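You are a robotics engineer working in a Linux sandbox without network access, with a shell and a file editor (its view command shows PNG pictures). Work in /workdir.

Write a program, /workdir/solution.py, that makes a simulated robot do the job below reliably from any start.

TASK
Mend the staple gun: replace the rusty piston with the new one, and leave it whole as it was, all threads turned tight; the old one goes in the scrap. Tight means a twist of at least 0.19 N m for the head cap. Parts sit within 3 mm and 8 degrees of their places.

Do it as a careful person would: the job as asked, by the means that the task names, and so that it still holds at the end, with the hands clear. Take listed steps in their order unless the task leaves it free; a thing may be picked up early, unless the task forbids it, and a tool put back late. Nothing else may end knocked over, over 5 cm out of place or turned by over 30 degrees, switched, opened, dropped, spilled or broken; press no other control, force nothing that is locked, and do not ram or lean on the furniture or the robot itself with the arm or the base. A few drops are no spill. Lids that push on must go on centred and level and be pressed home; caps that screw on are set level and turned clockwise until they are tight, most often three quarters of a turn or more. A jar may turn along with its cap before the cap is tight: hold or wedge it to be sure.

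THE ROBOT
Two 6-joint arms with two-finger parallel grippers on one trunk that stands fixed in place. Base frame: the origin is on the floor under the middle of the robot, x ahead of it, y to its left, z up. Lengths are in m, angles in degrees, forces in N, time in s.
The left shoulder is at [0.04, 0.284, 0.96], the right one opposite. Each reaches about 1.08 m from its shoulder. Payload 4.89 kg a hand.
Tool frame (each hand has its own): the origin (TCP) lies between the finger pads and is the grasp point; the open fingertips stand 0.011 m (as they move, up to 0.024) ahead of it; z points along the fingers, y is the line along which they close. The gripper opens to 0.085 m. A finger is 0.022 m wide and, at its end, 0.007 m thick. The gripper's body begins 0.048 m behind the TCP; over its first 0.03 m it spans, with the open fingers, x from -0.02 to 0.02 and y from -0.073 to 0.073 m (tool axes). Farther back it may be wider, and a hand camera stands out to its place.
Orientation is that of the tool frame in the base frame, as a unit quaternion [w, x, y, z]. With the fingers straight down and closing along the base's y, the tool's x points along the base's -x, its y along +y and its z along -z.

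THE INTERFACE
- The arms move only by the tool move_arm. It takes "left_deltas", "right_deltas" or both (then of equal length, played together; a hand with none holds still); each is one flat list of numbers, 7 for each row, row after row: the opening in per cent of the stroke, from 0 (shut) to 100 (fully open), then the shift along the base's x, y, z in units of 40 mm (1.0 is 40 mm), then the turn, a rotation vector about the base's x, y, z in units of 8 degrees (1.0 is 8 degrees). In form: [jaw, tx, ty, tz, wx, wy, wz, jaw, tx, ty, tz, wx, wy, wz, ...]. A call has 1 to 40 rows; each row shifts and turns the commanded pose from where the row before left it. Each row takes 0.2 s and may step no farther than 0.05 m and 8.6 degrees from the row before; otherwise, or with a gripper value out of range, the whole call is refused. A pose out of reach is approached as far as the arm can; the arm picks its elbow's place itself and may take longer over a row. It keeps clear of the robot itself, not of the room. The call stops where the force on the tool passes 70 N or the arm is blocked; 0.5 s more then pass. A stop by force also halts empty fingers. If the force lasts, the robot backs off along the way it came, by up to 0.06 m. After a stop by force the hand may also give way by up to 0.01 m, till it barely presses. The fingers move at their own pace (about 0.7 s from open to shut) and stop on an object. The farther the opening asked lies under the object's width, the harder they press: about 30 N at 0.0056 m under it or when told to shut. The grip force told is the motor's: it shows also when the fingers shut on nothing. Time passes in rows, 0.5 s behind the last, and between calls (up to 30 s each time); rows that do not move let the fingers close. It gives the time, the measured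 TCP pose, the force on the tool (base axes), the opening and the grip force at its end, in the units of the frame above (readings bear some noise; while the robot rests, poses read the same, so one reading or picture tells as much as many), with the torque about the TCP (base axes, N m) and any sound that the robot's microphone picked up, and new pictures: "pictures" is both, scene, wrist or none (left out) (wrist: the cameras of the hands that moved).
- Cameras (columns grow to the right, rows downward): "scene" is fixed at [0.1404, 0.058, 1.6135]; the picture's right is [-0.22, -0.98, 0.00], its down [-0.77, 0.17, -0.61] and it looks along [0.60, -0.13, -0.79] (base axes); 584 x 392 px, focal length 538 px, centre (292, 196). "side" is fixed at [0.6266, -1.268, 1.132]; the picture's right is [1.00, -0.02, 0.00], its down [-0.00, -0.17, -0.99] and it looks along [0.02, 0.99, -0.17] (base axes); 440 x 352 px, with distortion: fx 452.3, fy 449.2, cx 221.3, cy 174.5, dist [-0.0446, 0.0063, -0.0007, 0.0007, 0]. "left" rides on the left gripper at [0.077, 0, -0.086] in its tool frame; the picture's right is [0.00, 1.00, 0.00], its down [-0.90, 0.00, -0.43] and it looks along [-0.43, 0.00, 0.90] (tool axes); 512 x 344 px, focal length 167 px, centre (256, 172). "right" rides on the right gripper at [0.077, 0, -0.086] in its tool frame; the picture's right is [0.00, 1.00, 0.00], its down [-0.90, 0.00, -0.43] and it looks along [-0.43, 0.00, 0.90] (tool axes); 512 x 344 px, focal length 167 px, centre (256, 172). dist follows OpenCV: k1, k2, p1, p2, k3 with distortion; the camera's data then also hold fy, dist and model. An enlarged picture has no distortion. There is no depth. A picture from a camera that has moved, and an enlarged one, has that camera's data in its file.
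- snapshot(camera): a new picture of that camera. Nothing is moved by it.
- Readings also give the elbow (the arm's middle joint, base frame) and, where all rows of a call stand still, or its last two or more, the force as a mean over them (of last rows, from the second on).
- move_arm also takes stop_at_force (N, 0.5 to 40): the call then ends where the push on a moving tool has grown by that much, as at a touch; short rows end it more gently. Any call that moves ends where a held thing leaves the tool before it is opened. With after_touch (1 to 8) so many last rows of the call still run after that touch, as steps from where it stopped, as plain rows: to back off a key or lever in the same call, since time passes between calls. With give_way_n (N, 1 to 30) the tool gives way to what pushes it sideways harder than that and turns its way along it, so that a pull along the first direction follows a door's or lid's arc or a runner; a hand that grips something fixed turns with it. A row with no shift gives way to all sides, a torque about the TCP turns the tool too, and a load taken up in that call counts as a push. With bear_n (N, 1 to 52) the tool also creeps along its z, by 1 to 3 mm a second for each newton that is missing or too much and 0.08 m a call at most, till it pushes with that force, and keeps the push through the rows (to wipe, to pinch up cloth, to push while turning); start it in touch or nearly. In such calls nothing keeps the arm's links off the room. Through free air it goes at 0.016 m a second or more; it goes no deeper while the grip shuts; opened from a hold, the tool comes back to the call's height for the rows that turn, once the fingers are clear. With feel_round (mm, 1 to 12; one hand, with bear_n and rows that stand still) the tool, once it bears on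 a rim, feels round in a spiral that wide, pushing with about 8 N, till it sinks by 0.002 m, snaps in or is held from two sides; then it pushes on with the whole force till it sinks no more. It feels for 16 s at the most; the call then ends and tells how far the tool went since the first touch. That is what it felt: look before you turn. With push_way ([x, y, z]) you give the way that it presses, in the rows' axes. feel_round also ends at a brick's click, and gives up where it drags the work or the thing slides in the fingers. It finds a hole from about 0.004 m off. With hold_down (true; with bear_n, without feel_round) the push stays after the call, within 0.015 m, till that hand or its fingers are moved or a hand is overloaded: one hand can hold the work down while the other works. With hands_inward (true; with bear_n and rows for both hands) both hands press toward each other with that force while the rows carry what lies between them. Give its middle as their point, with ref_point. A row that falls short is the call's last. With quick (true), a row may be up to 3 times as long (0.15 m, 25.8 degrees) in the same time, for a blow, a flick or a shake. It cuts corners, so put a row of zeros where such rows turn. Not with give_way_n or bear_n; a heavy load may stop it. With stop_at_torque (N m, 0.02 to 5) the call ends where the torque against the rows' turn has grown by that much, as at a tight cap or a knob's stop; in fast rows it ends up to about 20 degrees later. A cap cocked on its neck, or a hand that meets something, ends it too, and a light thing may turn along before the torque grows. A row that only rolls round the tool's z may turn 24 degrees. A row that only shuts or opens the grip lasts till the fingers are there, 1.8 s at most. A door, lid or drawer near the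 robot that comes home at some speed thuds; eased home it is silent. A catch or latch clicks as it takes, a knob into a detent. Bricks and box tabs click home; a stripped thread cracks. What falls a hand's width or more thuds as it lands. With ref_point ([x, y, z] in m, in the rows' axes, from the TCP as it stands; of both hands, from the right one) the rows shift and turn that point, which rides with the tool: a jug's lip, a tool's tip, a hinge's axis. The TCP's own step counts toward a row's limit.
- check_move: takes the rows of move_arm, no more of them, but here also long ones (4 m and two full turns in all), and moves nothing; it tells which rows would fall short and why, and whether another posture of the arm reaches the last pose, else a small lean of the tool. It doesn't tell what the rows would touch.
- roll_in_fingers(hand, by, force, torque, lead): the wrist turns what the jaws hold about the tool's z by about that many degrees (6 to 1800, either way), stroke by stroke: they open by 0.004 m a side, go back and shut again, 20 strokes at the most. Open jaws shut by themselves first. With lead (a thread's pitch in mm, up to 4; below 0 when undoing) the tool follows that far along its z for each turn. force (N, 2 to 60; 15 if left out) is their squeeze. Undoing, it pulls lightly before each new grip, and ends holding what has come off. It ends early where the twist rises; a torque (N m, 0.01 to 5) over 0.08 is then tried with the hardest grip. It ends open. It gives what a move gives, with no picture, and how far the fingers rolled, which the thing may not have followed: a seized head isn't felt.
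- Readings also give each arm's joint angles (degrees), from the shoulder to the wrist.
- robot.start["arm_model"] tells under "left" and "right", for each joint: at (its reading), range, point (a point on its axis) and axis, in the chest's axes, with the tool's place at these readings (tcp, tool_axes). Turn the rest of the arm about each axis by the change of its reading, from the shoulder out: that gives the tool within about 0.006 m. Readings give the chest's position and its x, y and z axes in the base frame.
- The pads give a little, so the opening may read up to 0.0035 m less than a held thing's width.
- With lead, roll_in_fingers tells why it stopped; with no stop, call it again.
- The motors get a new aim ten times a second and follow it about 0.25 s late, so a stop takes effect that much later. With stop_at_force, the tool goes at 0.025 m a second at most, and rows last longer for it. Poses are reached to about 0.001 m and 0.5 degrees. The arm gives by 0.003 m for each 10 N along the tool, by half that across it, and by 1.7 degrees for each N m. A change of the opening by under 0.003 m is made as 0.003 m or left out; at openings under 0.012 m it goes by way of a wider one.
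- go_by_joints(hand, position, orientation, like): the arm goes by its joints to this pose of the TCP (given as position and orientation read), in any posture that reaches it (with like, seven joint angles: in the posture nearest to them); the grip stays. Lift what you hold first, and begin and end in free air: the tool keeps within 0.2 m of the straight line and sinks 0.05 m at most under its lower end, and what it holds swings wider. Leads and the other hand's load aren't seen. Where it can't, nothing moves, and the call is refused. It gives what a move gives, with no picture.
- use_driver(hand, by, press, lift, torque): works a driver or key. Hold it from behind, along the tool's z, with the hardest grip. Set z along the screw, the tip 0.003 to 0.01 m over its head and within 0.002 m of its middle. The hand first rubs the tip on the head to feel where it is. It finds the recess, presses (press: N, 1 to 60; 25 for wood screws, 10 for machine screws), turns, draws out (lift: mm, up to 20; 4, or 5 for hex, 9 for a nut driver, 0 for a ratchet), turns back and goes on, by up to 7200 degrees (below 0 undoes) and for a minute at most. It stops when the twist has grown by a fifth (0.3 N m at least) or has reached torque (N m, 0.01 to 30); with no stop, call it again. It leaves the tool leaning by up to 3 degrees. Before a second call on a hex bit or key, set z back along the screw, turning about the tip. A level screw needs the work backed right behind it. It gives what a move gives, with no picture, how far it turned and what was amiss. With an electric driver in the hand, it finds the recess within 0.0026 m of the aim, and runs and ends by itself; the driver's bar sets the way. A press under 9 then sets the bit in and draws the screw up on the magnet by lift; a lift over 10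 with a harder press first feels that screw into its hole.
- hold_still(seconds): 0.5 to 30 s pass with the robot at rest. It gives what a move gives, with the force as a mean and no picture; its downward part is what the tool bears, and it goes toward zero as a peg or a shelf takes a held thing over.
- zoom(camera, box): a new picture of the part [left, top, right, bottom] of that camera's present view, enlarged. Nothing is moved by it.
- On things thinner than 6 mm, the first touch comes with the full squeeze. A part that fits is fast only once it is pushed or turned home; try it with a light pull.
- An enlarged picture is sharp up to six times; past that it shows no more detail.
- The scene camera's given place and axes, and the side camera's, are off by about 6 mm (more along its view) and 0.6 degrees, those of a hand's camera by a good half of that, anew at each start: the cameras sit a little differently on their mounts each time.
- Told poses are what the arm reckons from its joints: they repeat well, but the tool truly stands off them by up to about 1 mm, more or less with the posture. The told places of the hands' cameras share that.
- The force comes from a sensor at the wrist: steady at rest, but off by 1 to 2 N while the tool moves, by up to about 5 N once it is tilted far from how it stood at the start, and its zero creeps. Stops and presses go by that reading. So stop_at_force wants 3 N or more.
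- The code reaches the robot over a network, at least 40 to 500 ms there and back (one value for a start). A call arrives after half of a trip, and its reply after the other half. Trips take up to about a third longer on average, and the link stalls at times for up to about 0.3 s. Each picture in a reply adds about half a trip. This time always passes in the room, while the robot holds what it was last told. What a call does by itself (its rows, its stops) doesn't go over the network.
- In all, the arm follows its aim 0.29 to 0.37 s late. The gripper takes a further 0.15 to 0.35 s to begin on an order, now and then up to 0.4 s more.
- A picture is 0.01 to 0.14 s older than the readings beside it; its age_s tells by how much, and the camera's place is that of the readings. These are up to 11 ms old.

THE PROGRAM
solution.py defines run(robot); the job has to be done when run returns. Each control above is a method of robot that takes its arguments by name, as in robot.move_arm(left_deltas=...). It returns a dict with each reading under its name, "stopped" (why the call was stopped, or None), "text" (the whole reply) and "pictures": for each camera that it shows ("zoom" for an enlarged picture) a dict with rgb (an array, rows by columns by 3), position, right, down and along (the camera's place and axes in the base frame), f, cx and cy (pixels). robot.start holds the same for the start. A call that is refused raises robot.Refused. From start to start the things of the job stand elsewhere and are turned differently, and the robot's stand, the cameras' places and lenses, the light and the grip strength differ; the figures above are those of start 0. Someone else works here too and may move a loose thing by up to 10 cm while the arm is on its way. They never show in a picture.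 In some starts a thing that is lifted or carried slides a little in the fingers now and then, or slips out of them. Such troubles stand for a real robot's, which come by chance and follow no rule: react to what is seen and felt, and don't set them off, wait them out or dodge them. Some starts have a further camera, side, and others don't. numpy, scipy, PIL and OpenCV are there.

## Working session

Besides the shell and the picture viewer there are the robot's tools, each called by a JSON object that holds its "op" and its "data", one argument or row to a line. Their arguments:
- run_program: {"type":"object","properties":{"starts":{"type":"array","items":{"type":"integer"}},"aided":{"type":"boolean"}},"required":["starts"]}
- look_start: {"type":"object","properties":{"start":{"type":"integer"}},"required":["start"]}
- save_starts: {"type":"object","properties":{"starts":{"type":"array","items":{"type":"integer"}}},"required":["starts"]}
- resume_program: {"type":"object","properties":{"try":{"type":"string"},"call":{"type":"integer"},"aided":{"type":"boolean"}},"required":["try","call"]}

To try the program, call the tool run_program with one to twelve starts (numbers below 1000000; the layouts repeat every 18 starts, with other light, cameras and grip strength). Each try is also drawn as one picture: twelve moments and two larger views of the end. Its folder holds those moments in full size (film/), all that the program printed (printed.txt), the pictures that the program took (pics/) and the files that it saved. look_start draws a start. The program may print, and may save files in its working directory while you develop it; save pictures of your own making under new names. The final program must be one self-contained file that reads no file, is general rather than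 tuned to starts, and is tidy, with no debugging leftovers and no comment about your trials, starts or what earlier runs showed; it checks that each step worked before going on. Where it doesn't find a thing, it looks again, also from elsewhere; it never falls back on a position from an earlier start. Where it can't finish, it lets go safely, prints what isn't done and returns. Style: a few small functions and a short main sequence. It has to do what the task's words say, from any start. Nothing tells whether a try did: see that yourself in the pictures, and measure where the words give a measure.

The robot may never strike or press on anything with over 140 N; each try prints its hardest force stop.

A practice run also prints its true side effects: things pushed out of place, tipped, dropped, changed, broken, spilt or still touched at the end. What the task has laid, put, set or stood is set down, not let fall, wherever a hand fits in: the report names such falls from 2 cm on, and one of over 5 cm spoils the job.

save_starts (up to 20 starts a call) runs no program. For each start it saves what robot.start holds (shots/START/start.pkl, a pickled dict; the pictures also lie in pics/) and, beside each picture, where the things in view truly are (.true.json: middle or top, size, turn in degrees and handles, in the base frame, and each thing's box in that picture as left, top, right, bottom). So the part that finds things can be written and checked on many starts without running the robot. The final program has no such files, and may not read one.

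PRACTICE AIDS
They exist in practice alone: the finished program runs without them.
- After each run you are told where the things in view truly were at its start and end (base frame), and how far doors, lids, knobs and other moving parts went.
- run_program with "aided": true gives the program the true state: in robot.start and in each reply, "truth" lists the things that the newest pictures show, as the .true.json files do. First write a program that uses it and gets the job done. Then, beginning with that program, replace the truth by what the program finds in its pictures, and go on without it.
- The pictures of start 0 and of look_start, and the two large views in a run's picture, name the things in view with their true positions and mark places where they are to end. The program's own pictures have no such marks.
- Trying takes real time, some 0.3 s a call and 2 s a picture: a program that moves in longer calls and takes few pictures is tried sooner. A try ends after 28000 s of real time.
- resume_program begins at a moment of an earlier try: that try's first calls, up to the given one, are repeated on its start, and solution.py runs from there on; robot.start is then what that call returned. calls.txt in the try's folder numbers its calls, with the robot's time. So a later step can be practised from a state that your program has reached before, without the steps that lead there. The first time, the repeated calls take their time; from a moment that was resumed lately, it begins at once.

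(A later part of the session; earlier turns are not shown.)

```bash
    tight, arm.held = arm.twist > 0.27, held
    let_go(bench, arm, seat)
    if not tight or abs(height_by_touch(bench, place(seat) + 0.025 * UP) - 0.025 - place(seat)[2]) > 0.0015:
        raise Trouble("the cap is not screwed down tight")


# ---------------------------------------------------------------- the job

def fit(bench, name):
    """Stand the part up if need be, put it into the gun from above, and see that it sits there."""
    arm, seat = bench.arm, shifted(bench.seat(name), CAP_UNSCREWED * UP * (name == "cap"))
    if tilt(bench.pose(name)) > 10 or best_end(bench, arm, name, swivelled(bench.pose(name), ALL_ROUND), grip_on(name))[0] == -np.inf:
        put_away(bench, name)
    take_from_above(bench, name)
    seats = swivelled(seat, np.array([0, 180]) if "piston" in name else ALL_ROUND)
    insert(bench, seats[abs(arm.spin(seats @ arm.held.grip) - arm.spin(arm.aim) / 2).argmin()])
    if apart(confirm_part(arm, name, bench.things[name]), seat) > 0.003:
        raise Trouble(f"the {name} does not sit right")


def check_spring(bench):
    arm, seat = bench.arm, bench.seat("spring")
    travel(arm, arm.pose_at(place(seat) + 0.045 * UP, arm.spin(arm.aim)), bench.things)
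    if apart(confirm_part(arm, "spring", seat), seat) > 0.003:
        raise Trouble("the spring does not sit right")


def mend(bench):
    """Do what is still to be done."""
    if not (bench.in_gun("new piston") or bench.is_at("new piston", bench.holder_seat(), 0.01)):
        put_away(bench, "new piston")
    if bench.in_gun("cap"):
        take_cap_off(bench)
    if not bench.scrapped:
        if bench.in_gun("valve"):
            put_away(bench, "valve")
        put_away(bench, "rusty piston")
    for name in ("new piston", "valve"):
        if not bench.is_at(name, bench.seat(name)):
            fit(bench, name)
    if "spring" in bench.things:
        fit(bench, "spring")
        del bench.things["spring"]
    check_spring(bench)
    fit(bench, "cap")
    tighten_cap(bench)


def back_off(bench):
    """Lift both hands clear of the things, and open those that hold nothing."""
    for arm in bench.arms:
        arm.aim = arm.pose
        if not arm.held:
            arm.set_jaw(min(STROKE, max(arm.jaw, arm.width + 0.012)))
        if place(arm.pose)[2] < TABLE + 0.3:
            arm.follow(arm.line(arm.aim, shifted(arm.aim, 0.1 * UP), 0.02))
            arm.aim = arm.pose
        if not arm.held:
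            arm.set_jaw(STROKE)


def free_hands(bench):
    for arm in bench.arms:
        if arm.held:
            make_way_for(bench, arm)
            put_held_away(bench, arm)


def run(robot):
    bench = Bench(robot)
    for _ in range(10):
        try:
            back_off(bench)
            take_stock(bench, None if bench.first_views else get_ready(bench))
            free_hands(bench)
            mend(bench)
            break
        except (Trouble, robot.Refused) as trouble:
            print("Trouble:", trouble)
    else:
        print("Not done")
    back_off(bench)
    for arm in bench.arms:
        park(bench, arm)
E
cat > dev/dbg.py <<'E'


# ---- development wrapper
import pickle, time, traceback, os
_notes = []
_state = {"n": 0, "truth": {}, "pics": [], "carry": {}, "troubles": []}
_log = open("log.txt", "w")
np.set_printoptions(suppress=True, precision=4, linewidth=200)
FAULTS = {}
exec(open("/workdir/dev/faults.py").read())


def say(*a):
    print(f"#{_state['n']}", *a, file=_log, flush=True)


class Proxy:
    def __init__(self, robot):
        self._robot, self.start, self.Refused = robot, robot.start, robot.Refused

    def __getattr__(self, name):
        def call(**k):
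            r = inject(self._robot, k) if name == "move_arm" else None
            r = r or getattr(self._robot, name)(**k)
            _state["n"] += 1
            if "zoom" in r.get("pictures", {}):
                _state["pics"].append(r["pictures"]["zoom"])
            if name == "move_arm":
                a = "left" if "left_deltas" in k else "right"
                extra = [l.replace("the force on the tool changed by as much as was asked; the commanded pose now lies on the row's line, as far along as the tool got", "touch")[:90] for l in r["text"].split("\n") if not l.startswith(("left", "right", "time", "chest"))]
                rows = k[a + "_deltas"]
                print(f"  {_state['n']} t{r['time']:.0f} {a[0]} n{len(rows) // 7} j{rows[0]:.0f}", *(f"{x[-6:]}={v}" for x, v in k.items() if "deltas" not in x),
                      np.array(r[a + "_position"]), "F", np.array(r[a + "_wrist_force"]), "Mz", r[a + "_moment"][2], "w", r[a + "_gripper_width"],
                      "g", r[a + "_grasp_force"], *extra, file=_log, flush=True)
            for t in r.get("truth", []) or []:
                old = _state["truth"].get(t["name"])
                _state["truth"][t["name"]] = t
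                if "centre" in t and (not old or old["centre"] != t["centre"]):
                    a = min(("left", "right"), key=lambda a: np.linalg.norm(np.subtract(r.get(a + "_position", [9, 9, 9]), t["centre"])))
                    rel = ""
                    if a + "_position" in r and np.linalg.norm(np.subtract(r[a + "_position"], t["centre"])) < 0.09:
                        w, x, y, z = r[a + "_orientation"]
                        rel = np.round(Rotation.from_quat([x, y, z, w]).inv().apply(np.subtract(t["centre"], r[a + "_position"])) * 1000, 1)
                    print("     truth", t["name"], t["centre"], t["yaw"], t["tilt"], rel, file=_log)
            return r
        return call


def inject(robot, k):
    """Open the fingers for a moment on the n-th long move with a part in hand."""
    bench = _state.get("bench")
    a = "left" if "left_deltas" in k else "right"
    arm = [x for x in bench.arms if x.name == a][0]
    rows = np.reshape(k[a + "_deltas"], (-1, 7))
    way = np.cumsum(np.linalg.norm(rows[:, 1:4], axis=1)) * 0.04
    if not arm.held or len(k) > 1 or way[-1] < 0.1:
        return None
    n = _state["carry"][arm.held.name] = _state["carry"].get(arm.held.name, 0) + 1
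    fault = _state["faults"].get((arm.held.name, n))
    if fault is None:
        return None
    cut = min(len(rows), 1 + int(np.searchsorted(way, fault)))
    last = rows[cut:cut + 2] * 0.3 if cut + 2 <= len(rows) else np.zeros((2, 7))
    last[:, 0] = min(100, 100 * (arm.held.width + 0.015) / STROKE)
    robot.move_arm(**{a + "_deltas": np.r_[rows[:cut], last].ravel().tolist()})
    r = robot.move_arm(**{a + "_deltas": [rows[0, 0], 0, 0, 0, 0, 0, 0] * 2})
    say("INJECTED", arm.held.name)
    r["stopped"] = "injected"
    return r


def wrap(name, show):
    inner = globals()[name]

    def outer(*a, **k):
        first, _state["fits"] = len(_state["pics"]), []
        result = None
        try:
            result = inner(*a, **k)
            return result
        finally:
            bench = _state["bench"]
            tag, pose = show(result, *a)
            fits = _state["fits"]
            say(name, tag, "" if pose is None else f"{place(pose)} tilt {tilt(pose):.1f}", "scores", np.round([f[1] for f in fits][-6:], 2))
            _notes.append(dict(tag=f"{name} {tag}", pose=pose, fits=fits[-6:], pictures=_state["pics"][first:], tool=bench.arm.pose, mount=bench.arm.mount,
                               tint=bench.arm.tint, things=dict(bench.things), truth=dict(_state["truth"]), n=_state["n"], args=[x for x in a if isinstance(x, np.ndarray)]))
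    globals()[name] = outer


_refine = refine


def refine(*a, **k):
    r = _refine(*a, **k)
    _state.setdefault("fits", []).append((*r, a[2]))
    return r


wrap("confirm", lambda r, arm, name, *a: (name, r))
wrap("find_near", lambda r, bench, name, guess: (f"{name} {r}", bench.things[name] if r else guess))
wrap("check_grip", lambda r, arm: (arm.held.name, arm.pose @ inv(arm.held.grip)))
wrap("overview", lambda r, *a: ("", None))
wrap("calibrate", lambda r, bench: ("", bench.things["gun"]))
_plan = plan


def plan(bench, name, ways):
    t = time.process_time()
    p = _plan(bench, name, ways)
    say("plan", name, p.arm.name, p.kind, place(p.target), "tilt %.0f lean %.0f merit %.3f ways %d cpu %.0f" % (tilt(p.target), 180 - tilt(p.grip), p.merit, len(ways), time.process_time() - t))
    return p


_run, _init, _print = run, Bench.__init__, print


def _keep(self, robot):
    _init(self, robot)
    _state["bench"] = self


Bench.__init__ = _keep


def print(*a, **k):
    if "file" not in k:
        _print(f"#{_state['n']} !!!", *a, file=_log, flush=True)
        if _state.get("bench"):
            _notes.append(dict(tag="trouble", things=dict(_state["bench"].things), n=_state["n"], pictures=[], truth=dict(_state["truth"])))
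        _state["troubles"].append(f"{_state['n']} " + " ".join(map(str, a))[9:60])
    else:
        _print(*a, **k)


def run(robot):
    t = time.process_time()
    _state["faults"] = faults_for(os.getcwd(), robot.start)
    try:
        _run(Proxy(robot))
    except Exception:
        print(traceback.format_exc(), file=_log, flush=True); _print('CRASH', traceback.format_exc().splitlines()[-1][:150])
    _print("cpu %.0f" % (time.process_time() - t), _state["faults"] or "", "; ".join(_state["troubles"]))
    pickle.dump(_notes, open("notes.pkl", "wb"))
E
cat > dev/faults.py <<'E'
def faults_for(folder, start):
    say(folder)
    return {}
E
cat > mk <<'E'
#!/bin/sh
cd /workdir; cat dev/core.py dev/vis.py dev/shapes.py dev/job.py > dev/final.py
if [ "$1" = final ]; then cp dev/final.py solution.py; else cat dev/final.py dev/dbg.py > solution.py; fi
python3 -m pyflakes dev/final.py 2>/dev/null; python3 -c "import ast;ast.parse(open('solution.py').read())"
E
./mk; wc dev/final.py; grep -n "Mz" runs/019_start3/log.txt | tail -12 | cut -c1-170
```

```text
 1210  6792 56844 dev/final.py
216:  151 t316 r n21 j40 bear_n=5 stop_at_torque=0.1 [ 0.6495 -0.0017  0.9178] F [-0.7 -0.6  4.4] Mz 0.06 w 0.052 g 25.1
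218:  152 t318 r n2 j82 [ 0.6495 -0.0017  0.9178] F [-0.3  0.7  0.1] Mz 0.02 w 0.0704 g 0.0
219:  153 t322 r n16 j82 [ 0.6495 -0.0015  0.9149] F [-0.5 -0.3  0.2] Mz 0.02 w 0.0704 g 0.0
220:  154 t323 r n1 j82 [ 0.6494 -0.0016  0.9182] F [-0.7  0.1  0.2] Mz 0.0 w 0.0704 g 0.1
221:  155 t325 r n2 j40 [ 0.6494 -0.0018  0.9182] F [-0.4 -0.8  0.5] Mz 0.01 w 0.0508 g 25.0
223:  156 t330 r n21 j40 bear_n=5 stop_at_torque=0.1 [ 0.6495 -0.002   0.9173] F [-0.6 -0.2  0.6] Mz -0.18 w 0.0508 g 24.7 stopped in row 15 (right hand): the torque grew
225:  157 t330 r n1 j40 [ 0.6495 -0.002   0.9173] F [ 0.4 -0.2  0.1] Mz 0.22 w 0.0508 g 25.2
226:  158 t331 r n1 j40 [ 0.6495 -0.002   0.9173] F [ 0.6 -0.3  0.4] Mz 0.25 w 0.0508 g 25.2
227:  159 t332 r n1 j40 [ 0.6495 -0.002   0.9173] F [ 0.  -0.2  0.1] Mz 0.31 w 0.0508 g 24.6
228:  160 t334 r n2 j82 [ 0.6495 -0.002   0.9173] F [-0.5 -0.5  0.2] Mz 0.02 w 0.0704 g 0.1
229:  161 t334 r n2 j82 [ 0.6495 -0.0019  0.9571] F [-0.1  0.  -0.1] Mz 0.01 w 0.0704 g 0.1
230:  162 t339 r n19 j82 [ 0.3791 -0.5592  1.2005] F [-0.1  0.6  0.1] Mz 0.02 w 0.0704 g 0.0
```

```bash
cd /workdir; ls; cat mk; wc -l dev/*.py; cat dev/core.py
```

```text
dev
dev_v1
mk
mont.py
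pics
runs
shots
solution.py
start0
#!/bin/sh
cd /workdir; cat dev/core.py dev/vis.py dev/shapes.py dev/job.py > dev/final.py
if [ "$1" = final ]; then cp dev/final.py solution.py; else cat dev/final.py dev/dbg.py > solution.py; fi
python3 -m pyflakes dev/final.py 2>/dev/null; python3 -c "import ast;ast.parse(open('solution.py').read())"
    64 dev/collect.py
   281 dev/core.py
    96 dev/core0.py
    17 dev/data.py
   144 dev/dbg.py
    33 dev/e.py
     3 dev/faults.py
  1210 dev/final.py
   658 dev/job.py
    41 dev/lib0.py
    21 dev/off.py
    53 dev/shapes.py
   218 dev/vis.py
    48 dev/vis0.py
   174 dev/vis1.py
  3061 total
"""Mend the staple gun: swap its rusty piston for the new one and close it again.

The arm nearer to the gun calibrates its hand camera on the head cap and measures everything
with it. Things are found by fitting small point models to colour and edge maps. Lengths are in
metres and angles in degrees; a pose is a 4 x 4 matrix in the base frame.
"""
from collections import namedtuple

import cv2
import numpy as np
from numpy.linalg import inv
from scipy import ndimage, optimize
from scipy.spatial.transform import Rotation

X, Y, UP = np.eye(3)
TABLE = 0.74
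STROKE, FINGERTIP = 0.085, 0.0235
UPPER_ARM, FOREARM, WRIST_OFFSET, WRIST_LINK, TOOL = 0.425, 0.392, 0.134, 0.100, 0.242
CAMERA_AXES = np.array([[0, 1, 0], [-0.903, 0, -0.43], [-0.43, 0, 0.903]]).T


class Trouble(Exception):
    """A step did not work."""


# ---------------------------------------------------------------- geometry

def unit(v):
    return v / np.linalg.norm(v, axis=-1, keepdims=True)


def heading(degrees):
    a = np.radians(degrees)
    return np.stack([np.cos(a), np.sin(a), np.zeros_like(a)], -1)


def turn(axis, degrees):
    return Rotation.from_rotvec(np.multiply.outer(degrees, axis), degrees=True).as_matrix()


def frame(origin, axes=np.eye(3)):
    origin, axes = np.asarray(origin, float), np.asarray(axes, float)
    pose = np.zeros(np.broadcast_shapes(origin.shape[:-1], axes.shape[:-2]) + (4, 4))
    pose[..., :3, :3], pose[..., :3, 3], pose[..., 3, 3] = axes, origin, 1
    return pose


def place(pose):
    return pose[..., :3, 3]


def shifted(pose, shift):
    return frame(place(pose) + shift, pose[..., :3, :3])


def swivelled(pose, degrees):
    """The pose turned about the vertical through its own origin."""
    return frame(place(pose), turn(UP, degrees) @ pose[..., :3, :3])


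def tilt(pose):
    """How far the pose's z axis is from pointing straight down."""
    return np.degrees(np.arccos(np.clip(-pose[..., 2, 2], -1, 1)))


def apart(a, b):
    return np.linalg.norm(place(a) - place(b), axis=-1)


def carry(poses, points):
    return points @ np.swapaxes(poses[..., :3, :3], -1, -2) + place(poses)[..., None, :]


def lattice(*ticks):
    return np.stack(np.meshgrid(*ticks, indexing="ij"), -1).reshape(-1, len(ticks)).astype(float)


def ticks(half, step):
    return np.arange(-round(half / step), round(half / step) + 1) * step if half else [0.0]


def square(half, step):
    return lattice(ticks(half, step), ticks(half, step), 0)


def circle(radius, z, count=12):
    return radius * heading(np.arange(count) * 360 / count) + z * UP


DOWNWARD = turn(X, 180)
ALL_ROUND = np.arange(0, 360, 15)


# ---------------------------------------------------------------- an arm

# What a hand holds: the grip is the tool's pose in the part's frame, the width that of the jaws.
Held = namedtuple("Held", "name grip width")


class Arm:
    """One arm. A pose's spin is the angle of the last joint, which cannot pass 175 degrees."""

    def __init__(self, robot, name):
        self.robot, self.name = robot, name
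        self.side = 1 if name == "right" else -1
        self.base = np.add(robot.start["chest position"], robot.start["arm_model"][name]["point"][0])
        self.read(robot.start)
        self.aim, self.jaw, self.held = self.pose, STROKE, None
        self.mount, self.tint = np.zeros(6), USUAL_TINT

    def read(self, reply):
        w, x, y, z = reply[self.name + "_orientation"]
        self.pose = frame(reply[self.name + "_position"], Rotation.from_quat([x, y, z, w]).as_matrix())
        self.width, self.twist = reply[self.name + "_gripper_width"], reply[self.name + "_moment"][2]
        self.reply = reply

    def wrist(self, point, along):
        """The wrist's centre, the normal of the arm's plane and the direction of the wrist's link."""
        centre = point - TOOL * along - self.base
        radius = np.maximum(np.hypot(centre[..., 0], centre[..., 1]), WRIST_OFFSET)
        swing = np.arctan2(centre[..., 1], centre[..., 0]) - self.side * np.arcsin(WRIST_OFFSET / radius)
        across = heading(np.degrees(swing) + 90)
        return centre + self.base, across, unit(np.cross(along, across))

    def pose_at(self, point, spin=0.0, along=-UP):
        point, along = np.broadcast_arrays(np.asarray(point, float), along)
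        link = self.wrist(point, along)[2]
        a = np.radians(spin)[..., None]
        x = -link * np.cos(a) - np.cross(along, link) * np.sin(a)
        return frame(point, np.stack([x, np.cross(along, x), np.broadcast_to(along, x.shape)], -1))

    def spin(self, pose):
        link = self.wrist(place(pose), pose[..., :3, 2])[2]
        return np.degrees(np.arctan2((link * pose[..., :3, 1]).sum(-1), -(link * pose[..., :3, 0]).sum(-1)))

    def line(self, start, end, step=0.04, roll=20.0):
        """Poses on a straight way, with the spin kept inside its range."""
        spins = self.spin(start), self.spin(end)
        lean = np.degrees(np.arccos(np.clip(start[:3, 2] @ end[:3, 2], -1, 1)))
        angle = roll if lean < 0.01 and apart(start, end) < 0.002 else min(roll, 8.0)
        count = 1 + int(max(apart(start, end) / step, (lean + abs(spins[1] - spins[0])) / angle))
        while True:
            weights = np.linspace([1, 0], [0, 1], count + 1)
            poses = self.pose_at(weights @ [place(start), place(end)], weights @ spins,
                                 unit(weights @ [start[:3, 2], end[:3, 2]]))
            if np.linalg.norm(turns_between(poses), axis=1).max() <= angle:
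                return poses[1:]
            count += 1

    def follow(self, poses, **options):
        """Go through the poses; False if the call was stopped on the way."""
        for first in range(0, len(poses), 40):
            path = np.concatenate([[self.aim], poses[first:first + 40]])
            rows = np.c_[np.full(len(path) - 1, 100 * self.jaw / STROKE), np.diff(place(path), axis=0) / 0.04,
                         turns_between(path) / 8]
            self.read(self.robot.move_arm(**{self.name + "_deltas": rows.ravel().tolist()}, **options))
            self.aim = self.pose if self.reply["stopped"] else path[-1]
            if self.held and self.width < max(0.6 * self.held.width, self.held.width - 0.005):
                name, self.held = self.held.name, None
                raise Trouble(f"the {name} slipped out of the fingers")
            if self.reply["stopped"]:
                return False
        return True

    def glide(self, *poses):
        """Go through free air, and trim off what the arm's aim has drifted."""
        corners = [self.aim, *poses]
        if not self.follow(np.concatenate([self.line(a, b) for a, b in zip(corners, poses)])):
            raise Trouble(f"the {self.name} arm was stopped: {self.reply['stopped']}")
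        if apart(self.aim, self.pose) > 0.002:
            self.aim = self.pose
            self.follow(self.line(self.aim, poses[-1]))
        if apart(self.pose, poses[-1]) > 0.005:
            self.aim = self.pose
            raise Trouble(f"the {self.name} arm fell short")
        self.aim = shifted(self.aim, 0.4 * (place(self.pose) - place(self.aim)))

    def touches(self, pose, step=0.0015, force=4.0):
        """Feel the way to the pose; True if something was met first."""
        way = unit(place(pose) - place(self.aim))
        if self.follow(self.line(self.aim, pose, step), stop_at_force=force):
            return False
        self.aim = shifted(pose, way * (way @ (place(self.pose) - place(pose))))
        return True

    def set_jaw(self, opening):
        if opening != self.jaw:
            self.jaw = opening
            self.follow(np.array([self.aim] * 2))

    def camera(self, pose):
        return pose @ frame([0.077, 0, -0.086], CAMERA_AXES) @ mounting(self.mount)

    def look(self, point, half):
        """An enlarged picture from the hand camera, of what lies within half of the point."""
        local = carry(inv(self.camera(self.pose)), point[None])[0]
        box = HALF_PICTURE * np.clip(FOCAL * half / abs(local[2]) / HALF_PICTURE[1], 1 / 6, 1)
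        middle = np.clip(HALF_PICTURE + FOCAL * local[:2] / local[2], box, 2 * HALF_PICTURE - box)
        reply = self.robot.zoom(camera=self.name, box=np.r_[middle - box, middle + box].tolist())
        return View(reply["pictures"]["zoom"], self.mount, self.tint)


def turns_between(poses):
    axes = poses[:, :3, :3]
    return Rotation.from_matrix(axes[1:] @ axes[:-1].transpose(0, 2, 1)).as_rotvec(degrees=True)


# ---------------------------------------------------------------- keeping clear

# Boxes, as lowest and highest corner, round each thing in its own frame.
SOLIDS = {
    "gun": [((-0.04, -0.044, 0), (0.187, 0.044, 0.005)), ((-0.028, -0.028, 0), (0.215, 0.028, 0.135)),
            ((-0.022, -0.022, 0), (0.022, 0.022, 0.144))],
    "leaflet": [((-0.215, 0.507 * z - 0.07, z), (0.215, 0.13, z + 0.034)) for z in np.arange(8) * 0.034],
    "tray": [((x - dx, y - dy, 0), (x + dx, y + dy, 0.03)) for x, y, dx, dy in
             ((-0.074, 0, 0.004, 0.06), (0.074, 0, 0.004, 0.06), (0, -0.059, 0.075, 0.004), (0, 0.059, 0.075, 0.004))],
    "holder": [((-0.029, -0.029, 0), (0.029, 0.029, 0.078))],
    "cap": [((-0.026, -0.026, -0.025), (0.026, 0.026, 0.025))],
    "valve": [((-0.017, -0.017, -0.026), (0.017, 0.017, 0.01))],
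    "spring": [((-0.008, -0.008, -0.008), (0.008, 0.008, 0.008))],
    "new piston": [((-0.014, -0.014, -0.02), (0.014, 0.014, 0.004)), ((-0.004, -0.004, 0), (0.004, 0.004, 0.078))],
}
SOLIDS["rusty piston"] = SOLIDS["new piston"]
HAND = np.array([[0, 0, -0.068, 0.02], [0, 0, -0.11, 0.04], [0, 0, -0.15, 0.042], [0, 0, -0.19, 0.045],
                 [0, 0, -TOOL, 0.06], [0.081, 0, -0.1, 0.025], [0.05, 0, -0.11, 0.025], [-0.044, 0, -0.1, 0.025]])


def hand_balls(opening):
    """Rows of x, y, z and radius that cover the hand in its own frame."""
    tip = np.interp(opening, [0.03, 0.051, STROKE], [FINGERTIP, 0.021, 0.011])
    behind = np.array([0, 0.012, 0.024, 0.035, 0.045, 0.058, 0.07, 0.085, 0.1])
    outer = np.interp(behind, [0, 0.015, 0.035, 0.045, 0.085], [*np.add(opening / 2, [0.007, 0.013, 0.016, 0.03]), 0.07])
    fingers = np.c_[np.interp(behind, [0.035, 0.08], [0.011, 0.02]), outer, tip - behind, 0 * behind]
    return np.concatenate([HAND, *(fingers * signs for signs in lattice([-1, 0, 1], [-1, 1], 1, 1))])


def load_balls(held):
    points = [lattice(*np.linspace(low, high, 3).T) for low, high in SOLIDS[held.name]]
    points = carry(inv(held.grip), np.concatenate(points))
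    return np.c_[points, np.full(len(points), 0.001)]


def gaps(points, things):
    """Distances of the points from the nearest of the things."""
    least = np.full(points.shape[:-1], np.inf)
    for name, pose in things.items():
        local = (points - place(pose)) @ pose[:3, :3]
        for low, high in SOLIDS[name]:
            beyond = local - np.clip(local, low, high)
            least = np.minimum(least, np.einsum("...i,...i", beyond, beyond))
    return np.sqrt(least)


def room(arm, poses, things, opening, held=None):
    """How much room the arm has at each pose: to the things, the table and the ends of its reach."""
    balls = np.r_[hand_balls(opening), load_balls(held)] if held else hand_balls(opening)
    centre, across, link = arm.wrist(place(poses), poses[..., :3, 2])
    knuckle = centre - WRIST_LINK * link
    forearm = knuckle - arm.side * WRIST_OFFSET * across
    points = np.concatenate([carry(poses, balls[:, :3]), np.stack([knuckle, (knuckle + forearm) / 2, forearm], -2)], -2)
    radii = np.r_[balls[:, 3], [0.06] * 3]
    over_table = np.where(radii > 0, points[..., 2] - TABLE, np.inf)
    free = (np.minimum(gaps(points, things), over_table) - radii).min(-1)
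    reach = np.linalg.norm(forearm - arm.base, axis=-1)
    return np.min([free, UPPER_ARM + FOREARM - 0.01 - reach, reach - 0.15, (172 - abs(arm.spin(poses))) / 200], 0)


def headroom(arm, poses, things, opening):
    """The room at each pose and on the way straight down to it."""
    return np.min([room(arm, shifted(poses, height * UP), things, opening) for height in (0, 0.03, 0.06, 0.1)], 0)


def travel(arm, goal, things):
    """Rise, cross as low as is clear, and come straight down to the goal."""
    rises = lattice(*[np.r_[0:0.12:0.015, 0.12:0.42:0.04]] * 2)
    for lift, drop in rises[np.argsort(rises.sum(1), kind="stable")]:
        ends = np.array([shifted(arm.aim, lift * UP), shifted(goal, drop * UP)])
        if room(arm, ends, things, arm.jaw, arm.held).min() > 0.01:
            if room(arm, arm.line(*ends, 0.015, 8.0), things, arm.jaw, arm.held).min() > 0.01:
                return arm.glide(*ends, goal)
    raise Trouble(f"there is no clear way for the {arm.name} arm")
```

```bash
cd /workdir; cat dev/vis.py dev/shapes.py
```

```text
# ---------------------------------------------------------------- seeing

# Ranges of log red/green, log green/blue and log brightness, all against the table's.
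COLOURS = {
    "table": ((-0.005, 0.04), (-0.03, 0.03), (-0.1, 0.3)),
    "grey": ((-0.22, -0.14), (-0.17, -0.1), (-0.7, 9)),
    "metal": ((-0.25, -0.1), (-0.2, -0.06), (-0.5, 9)),
    "paper": ((-0.17, -0.1), (-0.09, -0.02), (0.3, 9)),
    "yellow": ((-0.15, 0.12), (0.45, 9), (-0.3, 9)),
    "wood": ((-0.02, 0.2), (0.15, 0.35), (0.1, 9)),
    "green": ((-9, -0.36), (-0.08, 0.1), (-1.0, 9)),
    "blue": ((-9, -0.3), (-9, -0.28), (-1.2, 9)),
    "red": ((0.4, 9), (-0.1, 0.25), (-1.2, 9)),
    "rust": ((0.25, 0.55), (0.3, 0.7), (-1.6, 0.2)),
    "dark": ((-9, 9), (-9, 9), (-9, -0.6)),
}
USUAL_TINT = (0.19, 0.11)
FOCAL, HALF_PICTURE = 166.8, np.array([256, 172])


class View:
    """A picture, its camera, and maps of how well each pixel fits a colour, an edge or a change."""

    def __init__(self, picture, mount=np.zeros(6), tint=USUAL_TINT):
        self.focal, self.centre = picture["f"], np.array([picture["cx"], picture["cy"]])
        self.told = frame(picture["position"], np.stack([picture[k] for k in ("right", "down", "along")], 1))
        self.log = np.log(cv2.GaussianBlur(picture["rgb"].astype(np.float32), (0, 0), 0.8) + 8)
        self.earlier = self
        self.adjust(mount, tint)

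    def adjust(self, mount, tint):
        self.camera = self.told @ mounting(mount)
        chroma = self.log[..., :2] - self.log[..., 1:] - np.float32(tint)
        on_table = self.log[..., 1][np.linalg.norm(chroma, axis=2) < 0.04]
        self.light = self.log[..., 1] - np.float32(np.median(on_table) if on_table.size > 2000 else 4.7)
        self.colour, self.maps = np.dstack([chroma, self.light]), {}

    def map(self, kind):
        if kind not in self.maps:
            self.maps[kind] = self.likeness(kind) if kind in COLOURS else getattr(self, kind)()
        return self.maps[kind]

    def likeness(self, colour):
        miss = self.colour - np.clip(self.colour, *np.float32(COLOURS[colour]).T)
        return np.exp(-((miss / np.float32([0.05, 0.05, 0.12])) ** 2).sum(2) / 2)

    def edge(self, spread=0.3):
        """Each pixel's edge as a vector: as long as the edge is clear, at twice the edge's angle."""
        down, right = (ndimage.gaussian_filter(self.log, (1.2, 1.2, 0), order) for order in ((1, 0, 0), (0, 1, 0)))
        doubled = np.dstack([(down ** 2 - right ** 2).mean(2), -2 * (down * right).mean(2)])
        doubled = cv2.GaussianBlur(doubled, (0, 0), spread)
        slope = np.sqrt(np.linalg.norm(doubled, axis=2, keepdims=True)) + 1e-6
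        return doubled / (slope * (slope + 0.012))

    def grain(self):
        return self.edge(spread=2.5)

    def ridge(self):
        return np.tanh(3 * (self.light - cv2.GaussianBlur(self.light, (0, 0), 6)))

    def change(self):
        """How far the picture differs from an earlier one from the same place."""
        limits = (spread(self.earlier.colour, np.ones((3, 3))) for spread in (cv2.erode, cv2.dilate))
        miss = self.colour - np.clip(self.colour, *limits)
        return np.tanh(np.linalg.norm(miss / np.float32([0.08, 0.08, 0.3]), axis=2))

    def project(self, points):
        local = (points - place(self.camera)) @ self.camera[:3, :3]
        return self.centre - 0.5 + self.focal * local[..., :2] / np.maximum(local[..., 2:], 1e-3)

    def sample(self, image, points):
        """The image's values where the points appear; zero outside the picture."""
        pixels = self.project(points).reshape(-1, 2).astype(np.float32)
        padded = np.pad(pixels, ((0, -len(pixels) % 2048), (0, 0))).reshape(-1, 2048, 2)
        values = cv2.remap(image, padded, None, cv2.INTER_LINEAR).reshape(-1, *image.shape[2:])
        return values[:len(pixels)].reshape(points.shape[:-1] + image.shape[2:])

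    def fit(self, kind, points, poses):
        """The map's mean at the points. Edges are given as lines of points, and must run along them."""
        placed = carry(poses, points.reshape(-1, 3))
        if kind not in ("edge", "grain"):
            return self.sample(self.map(kind), placed).mean(-1)
        lines = placed.reshape(poses.shape[:-2] + points.shape)
        u, v = np.moveaxis(unit(np.gradient(self.project(lines), axis=-2) + 1e-9), -1, 0)
        edges = self.sample(self.map(kind), lines)
        return (edges[..., 0] * (u * u - v * v) + edges[..., 1] * 2 * u * v).reshape(poses.shape[:-2] + (-1,)).mean(-1)


def mounting(mount):
    return frame(mount[:3], Rotation.from_rotvec(mount[3:]).as_matrix())


def towards(poses, eye):
    return np.einsum("...i,...ij", eye - place(poses), poses[..., :3, :3])


def fixed(poses, eye):
    return poses, 1.0


def side(poses, eye):
    """Round things, turned about their axis till their x axis faces the eye."""
    across = unit(np.cross(poses[..., :3, 2], eye - place(poses)) + 1e-9)
    return frame(place(poses), np.stack([np.cross(across, poses[..., :3, 2]), across, poses[..., :3, 2]], -1)), 1.0


def head(poses, eye):
    """Round things, as far as their upper end is turned to the eye."""
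    return side(poses, eye)[0], np.clip(-3 * unit(towards(poses, eye))[..., 2], 0, 1)


def foot(poses, eye):
    return side(poses, eye)[0], np.clip(3 * unit(towards(poses, eye))[..., 2] - 0.5, 0, 1)


def flank(poses, eye):
    """Round things, as far as neither end is turned to the eye."""
    return side(poses, eye)[0], 1 - head(poses, eye)[1] - foot(poses, eye)[1]


def corner(poses, eye):
    """Flat things, mirrored till their x and y axes are on the side of the eye."""
    signs = np.where([True, True, False], np.sign(towards(poses, eye)), 1)
    return frame(place(poses), poses[..., :3, :3] * signs[..., None, :]), 1.0


# A shape is a list of cues: points that should, or with a negative weight should not, fall on a map.
# A cue's aspect gives the poses in which the eye sees those points, and how much of them it sees.
Cue = namedtuple("Cue", "kind weight points aspect", defaults=[fixed])


def match(views, shape, poses):
    """How well the shape fits the views at each of the poses."""
    total = 0.0
    for view in views:
        seen = {aspect: aspect(poses, place(view.camera)) for aspect in {cue.aspect for cue in shape}}
        for kind, weight, points, aspect in shape:
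            turned, share = seen[aspect]
            total = total + (weight * share * view.fit(kind, points, turned) if np.any(share) else 0.0)
    return total / len(views)


def refine(views, shape, pose, spans, steps, pivot=None):
    """The best-fitting pose within the spans of shift and turn in the pivot's frame, and its score."""
    pivot, steps = frame(place(pose)) if pivot is None else pivot, np.where(spans, steps, 0.0)
    moves = lattice(*map(ticks, spans, steps))
    for _ in range(12):
        turns = Rotation.from_rotvec(moves[:, 3:], degrees=True).as_matrix()
        tries = pivot @ frame(moves[:, :3], turns) @ (inv(pivot) @ pose)
        scores = match(views, shape, tries)
        pose, steps = tries[scores.argmax()], steps * 0.7
        moves = lattice(*map(ticks, steps, steps))
    return pose, scores.max()


def candidates(views, shape, centre, half, step, headings=(0.0,), count=4):
    """Poses of the shape on the level round the centre, with their scores, best first."""
    spots = shifted(centre, square(half, step))
    spots = spots[np.argsort(-match(views, shape[:1], spots))[:30000 // len(headings)]]
    tries = swivelled(spots[:, None], np.array(headings)).reshape(-1, 4, 4)
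    scores, swing = match(views, shape, tries), headings[-1] / len(headings)
    found = []
    while len(found) < count and len(tries):
        best = tries[scores.argmax()]
        found.append(refine(views, shape, best, [step, step, 0, 0, 0, swing], [step / 2] * 5 + [swing / 2]))
        others = apart(tries, best) > max(0.02, 4 * step)
        tries, scores = tries[others], scores[others]
    return sorted(found, key=lambda pair: -pair[1])


def outline(half_x, half_y, z, middle=0.0, count=7):
    along = np.linspace(-0.85, 0.85, count)
    return np.r_[lattice(along, [-1, 1], 0), lattice([-1, 1], along, 0)] * [half_x, half_y, 0] + [middle, 0, z]


def arcs(radius, *heights, half=70, count=13):
    """Lines round the side of a round thing that faces along its x axis."""
    return np.array([radius * heading(np.linspace(-half, half, count)) + z * UP for z in heights])


def rings(radius, *heights):
    return arcs(radius, *heights, half=175, count=36)


def rods(radius, angles, start, end, count=8):
    """Lines along a round thing, so many degrees round from its x axis."""
    return radius * heading(np.array(angles, float))[:, None] + lattice(0, 0, np.linspace(start, end, count))


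def sheet_points(across, up):
    """Points of the leaflet's leaning face; its origin lies on the table under the face's middle."""
    return lattice(across, up) @ np.array([[1, 0, 0], [0, 0.452, 0.892]]) - [0, 0.067, 0]


# The gun's origin lies on the table under its head, with x along the handle.
GUN = [Cue("green", 0.6, np.r_[circle(0.018, 0.08, 6), circle(0.018, 0.11, 6)]),
       Cue("green", -0.6, circle(0.06, 0.1)),
       Cue("grey", 0.25, circle(0.015, 0.192, 6)),
       Cue("grey", 0.25, lattice(np.linspace(0.05, 0.15, 5), [-0.012, 0.012], 0.115)),
       Cue("grey", 0.3, outline(0.109, 0.039, 0.008, 0.0735)),
       Cue("grey", -0.3, outline(0.119, 0.049, 0.004, 0.0735))]
TRAY = [Cue("yellow", 0.3, outline(0.05, 0.035, 0.006, count=3)),
        Cue("yellow", 0.7, outline(0.071, 0.056, 0.027)),
        Cue("yellow", -0.7, outline(0.08, 0.065, 0.03))]
HOLDER = [Cue("wood", 0.4, circle(0.016, 0.078, 8)),
          Cue("wood", 0.4, outline(0.025, 0.025, 0.078, count=4)),
          Cue("wood", -0.5, outline(0.032, 0.032, 0.078, count=4)),
          Cue("dark", 0.3, circle(0.002, 0.078, 4))]
HOLE = [Cue("dark", 0.5, circle(0.005, 0.078, 24)),
        Cue("wood", 0.2, circle(0.008, 0.078, 24)),
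        Cue("edge", 0.3, rings(0.0065, 0.078))]
LEAFLET = [Cue("paper", 0.3, sheet_points(np.linspace(-0.04, 0.04, 5), np.linspace(0.11, 0.19, 5))),
           Cue("paper", 0.4, sheet_points(np.linspace(-0.2, 0.2, 15), [0.007, 0.025])),
           Cue("paper", -0.4, sheet_points(np.linspace(-0.2, 0.2, 15), [-0.009])),
           Cue("paper", 0.3, sheet_points([-0.203, 0.203], np.linspace(0.02, 0.28, 8))),
           Cue("paper", -0.3, sheet_points([-0.22, 0.22], np.linspace(0.02, 0.28, 8)))]

# A part's z axis points down when it is in the gun. Its origin lies in its middle, but a
# piston's in its disc, with x across the width of its blade.
CAP = [Cue("grey", 0.1, circle(0.015, 0.0, 6)),
       Cue("edge", 0.55, rings(0.020, -0.025), head),
       Cue("edge", 0.35, rings(0.02454, -0.0229), head),
       Cue("edge", 0.9, np.r_[rings(0.0205, 0.025), rings(0.026, 0.025)], foot),
       Cue("edge", 0.3, rods(0.0257, [-84, 84], -0.019, 0.021), flank),
       Cue("edge", 0.4, np.r_[arcs(0.0245, -0.0229), arcs(0.026, 0.025)], flank),
       Cue("grain", 0.4, rods(0.025, range(-50, 51, 9), -0.019, -0.012, 2), flank),
       Cue("grain", -0.2, rods(0.025, range(-50, 51, 9), 0.013, 0.021, 2), flank)]
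VALVE = [Cue("red", 0.3, arcs(0.016, -0.007, 0.0, 0.006, half=55, count=5), side),
         Cue("edge", 0.3, arcs(0.0169, 0.01), head),
         Cue("edge", 0.3, arcs(0.017, -0.009, half=145, count=31), head),
         Cue("edge", 0.1, arcs(0.016, -0.01), head),
         Cue("edge", 0.3, arcs(0.017, -0.009), foot),
         Cue("edge", 0.4, rings(0.0169, 0.01), foot),
         Cue("edge", 0.3, arcs(0.0168, -0.0095, 0.01), flank),
         Cue("edge", 0.25, rods(0.017, [-86, 86], -0.007, 0.007), flank),
         Cue("red", 0.15, lattice(0.002, [-0.0015, 0.0015], [-0.013, -0.015]), flank)]
COILS = arcs(0.0075, *np.linspace(-0.007, 0.007, 15), half=55, count=5)
SPRING = [Cue("metal", 0.3, COILS, side),
          Cue("grain", 0.5, COILS, side),
          Cue("metal", 0.3, rings(0.0072, -0.008), head),
          Cue("metal", 0.3, rings(0.0072, 0.008), foot),
          Cue("grain", 0.3, arcs(0.0075, -0.006, -0.003, 0, 0.003, 0.006, half=80, count=9), flank),
          Cue("metal", -0.4, rods(0.0105, [-90, 90], -0.008, 0.008), side),
          Cue("metal", -0.3, arcs(0.005, -0.0105, 0.0105), flank)]
NEW_LYING = [Cue("blue", 0.45, arcs(0.0135, -0.0006, 0.0006), side),
             Cue("ridge", 0.15, lattice(0.003, 0, np.linspace(0.012, 0.074, 16))),
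             Cue("edge", 0.3, rods(0.00115, [-90, 90], 0.012, 0.074, 12) + 0.003 * X),
             Cue("metal", 0.1, arcs(0.007, -0.01, -0.016, count=3), side)]
RUSTY_LYING = [Cue("rust", 0.3, arcs(0.0125, -0.003, 0.003, count=7), side),
               Cue("rust", 0.2, arcs(0.006, -0.008, -0.013, -0.018, count=5), side),
               Cue("rust", 0.3, lattice(0, 0, np.linspace(0.012, 0.074, 16))),
               Cue("edge", 0.2, arcs(0.0137, -0.0012, 0.0012), side),
               Cue("rust", -0.3, rods(0.007, [-90, 90], 0.02, 0.074), side)]
STEM = [Cue("edge", 0.3, rings(0.0056, -0.02), head),
        Cue("edge", 0.2, rings(0.007, -0.0186), head),
        Cue("edge", 0.5, arcs(0.0131, 0.004), flank),
        Cue("edge", 0.3, arcs(0.0131, -0.004), side)]
NEW_UPRIGHT = [Cue("blue", 0.3, arcs(0.0137, 0.0), side), *STEM]
RUSTY_UPRIGHT = [Cue("rust", 0.3, arcs(0.007, -0.018, -0.012), side), *STEM]
TIP = [Cue("edge", 0.25, np.linspace([-0.003, 0.00115, 0.078], [0.003, 0.00115, 0.078], 15)[None], corner)]
BLADE = [Cue("edge", 0.4, rods(0.00416, [-16, 164], 0.045, 0.077, 14), corner),
         Cue("edge", 0.1, np.linspace([0.004, -0.0008, 0.078], [0.004, 0.0008, 0.078], 3)[None], corner),
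         Cue("edge", -0.2, rods(0.00416, [-16, 164], 0.081, 0.086, 4), corner), *TIP]


def glimpse(colour, radius):
    """A small thing in a wide picture: a patch of its colour that was not there before."""
    patch = np.r_[circle(0, 0, 1), circle(radius, 0, 6)]
    return [Cue("change", 0.7, patch), Cue(colour, 0.5, patch), Cue("change", -0.4, circle(2 * radius + 0.012, 0))]
```

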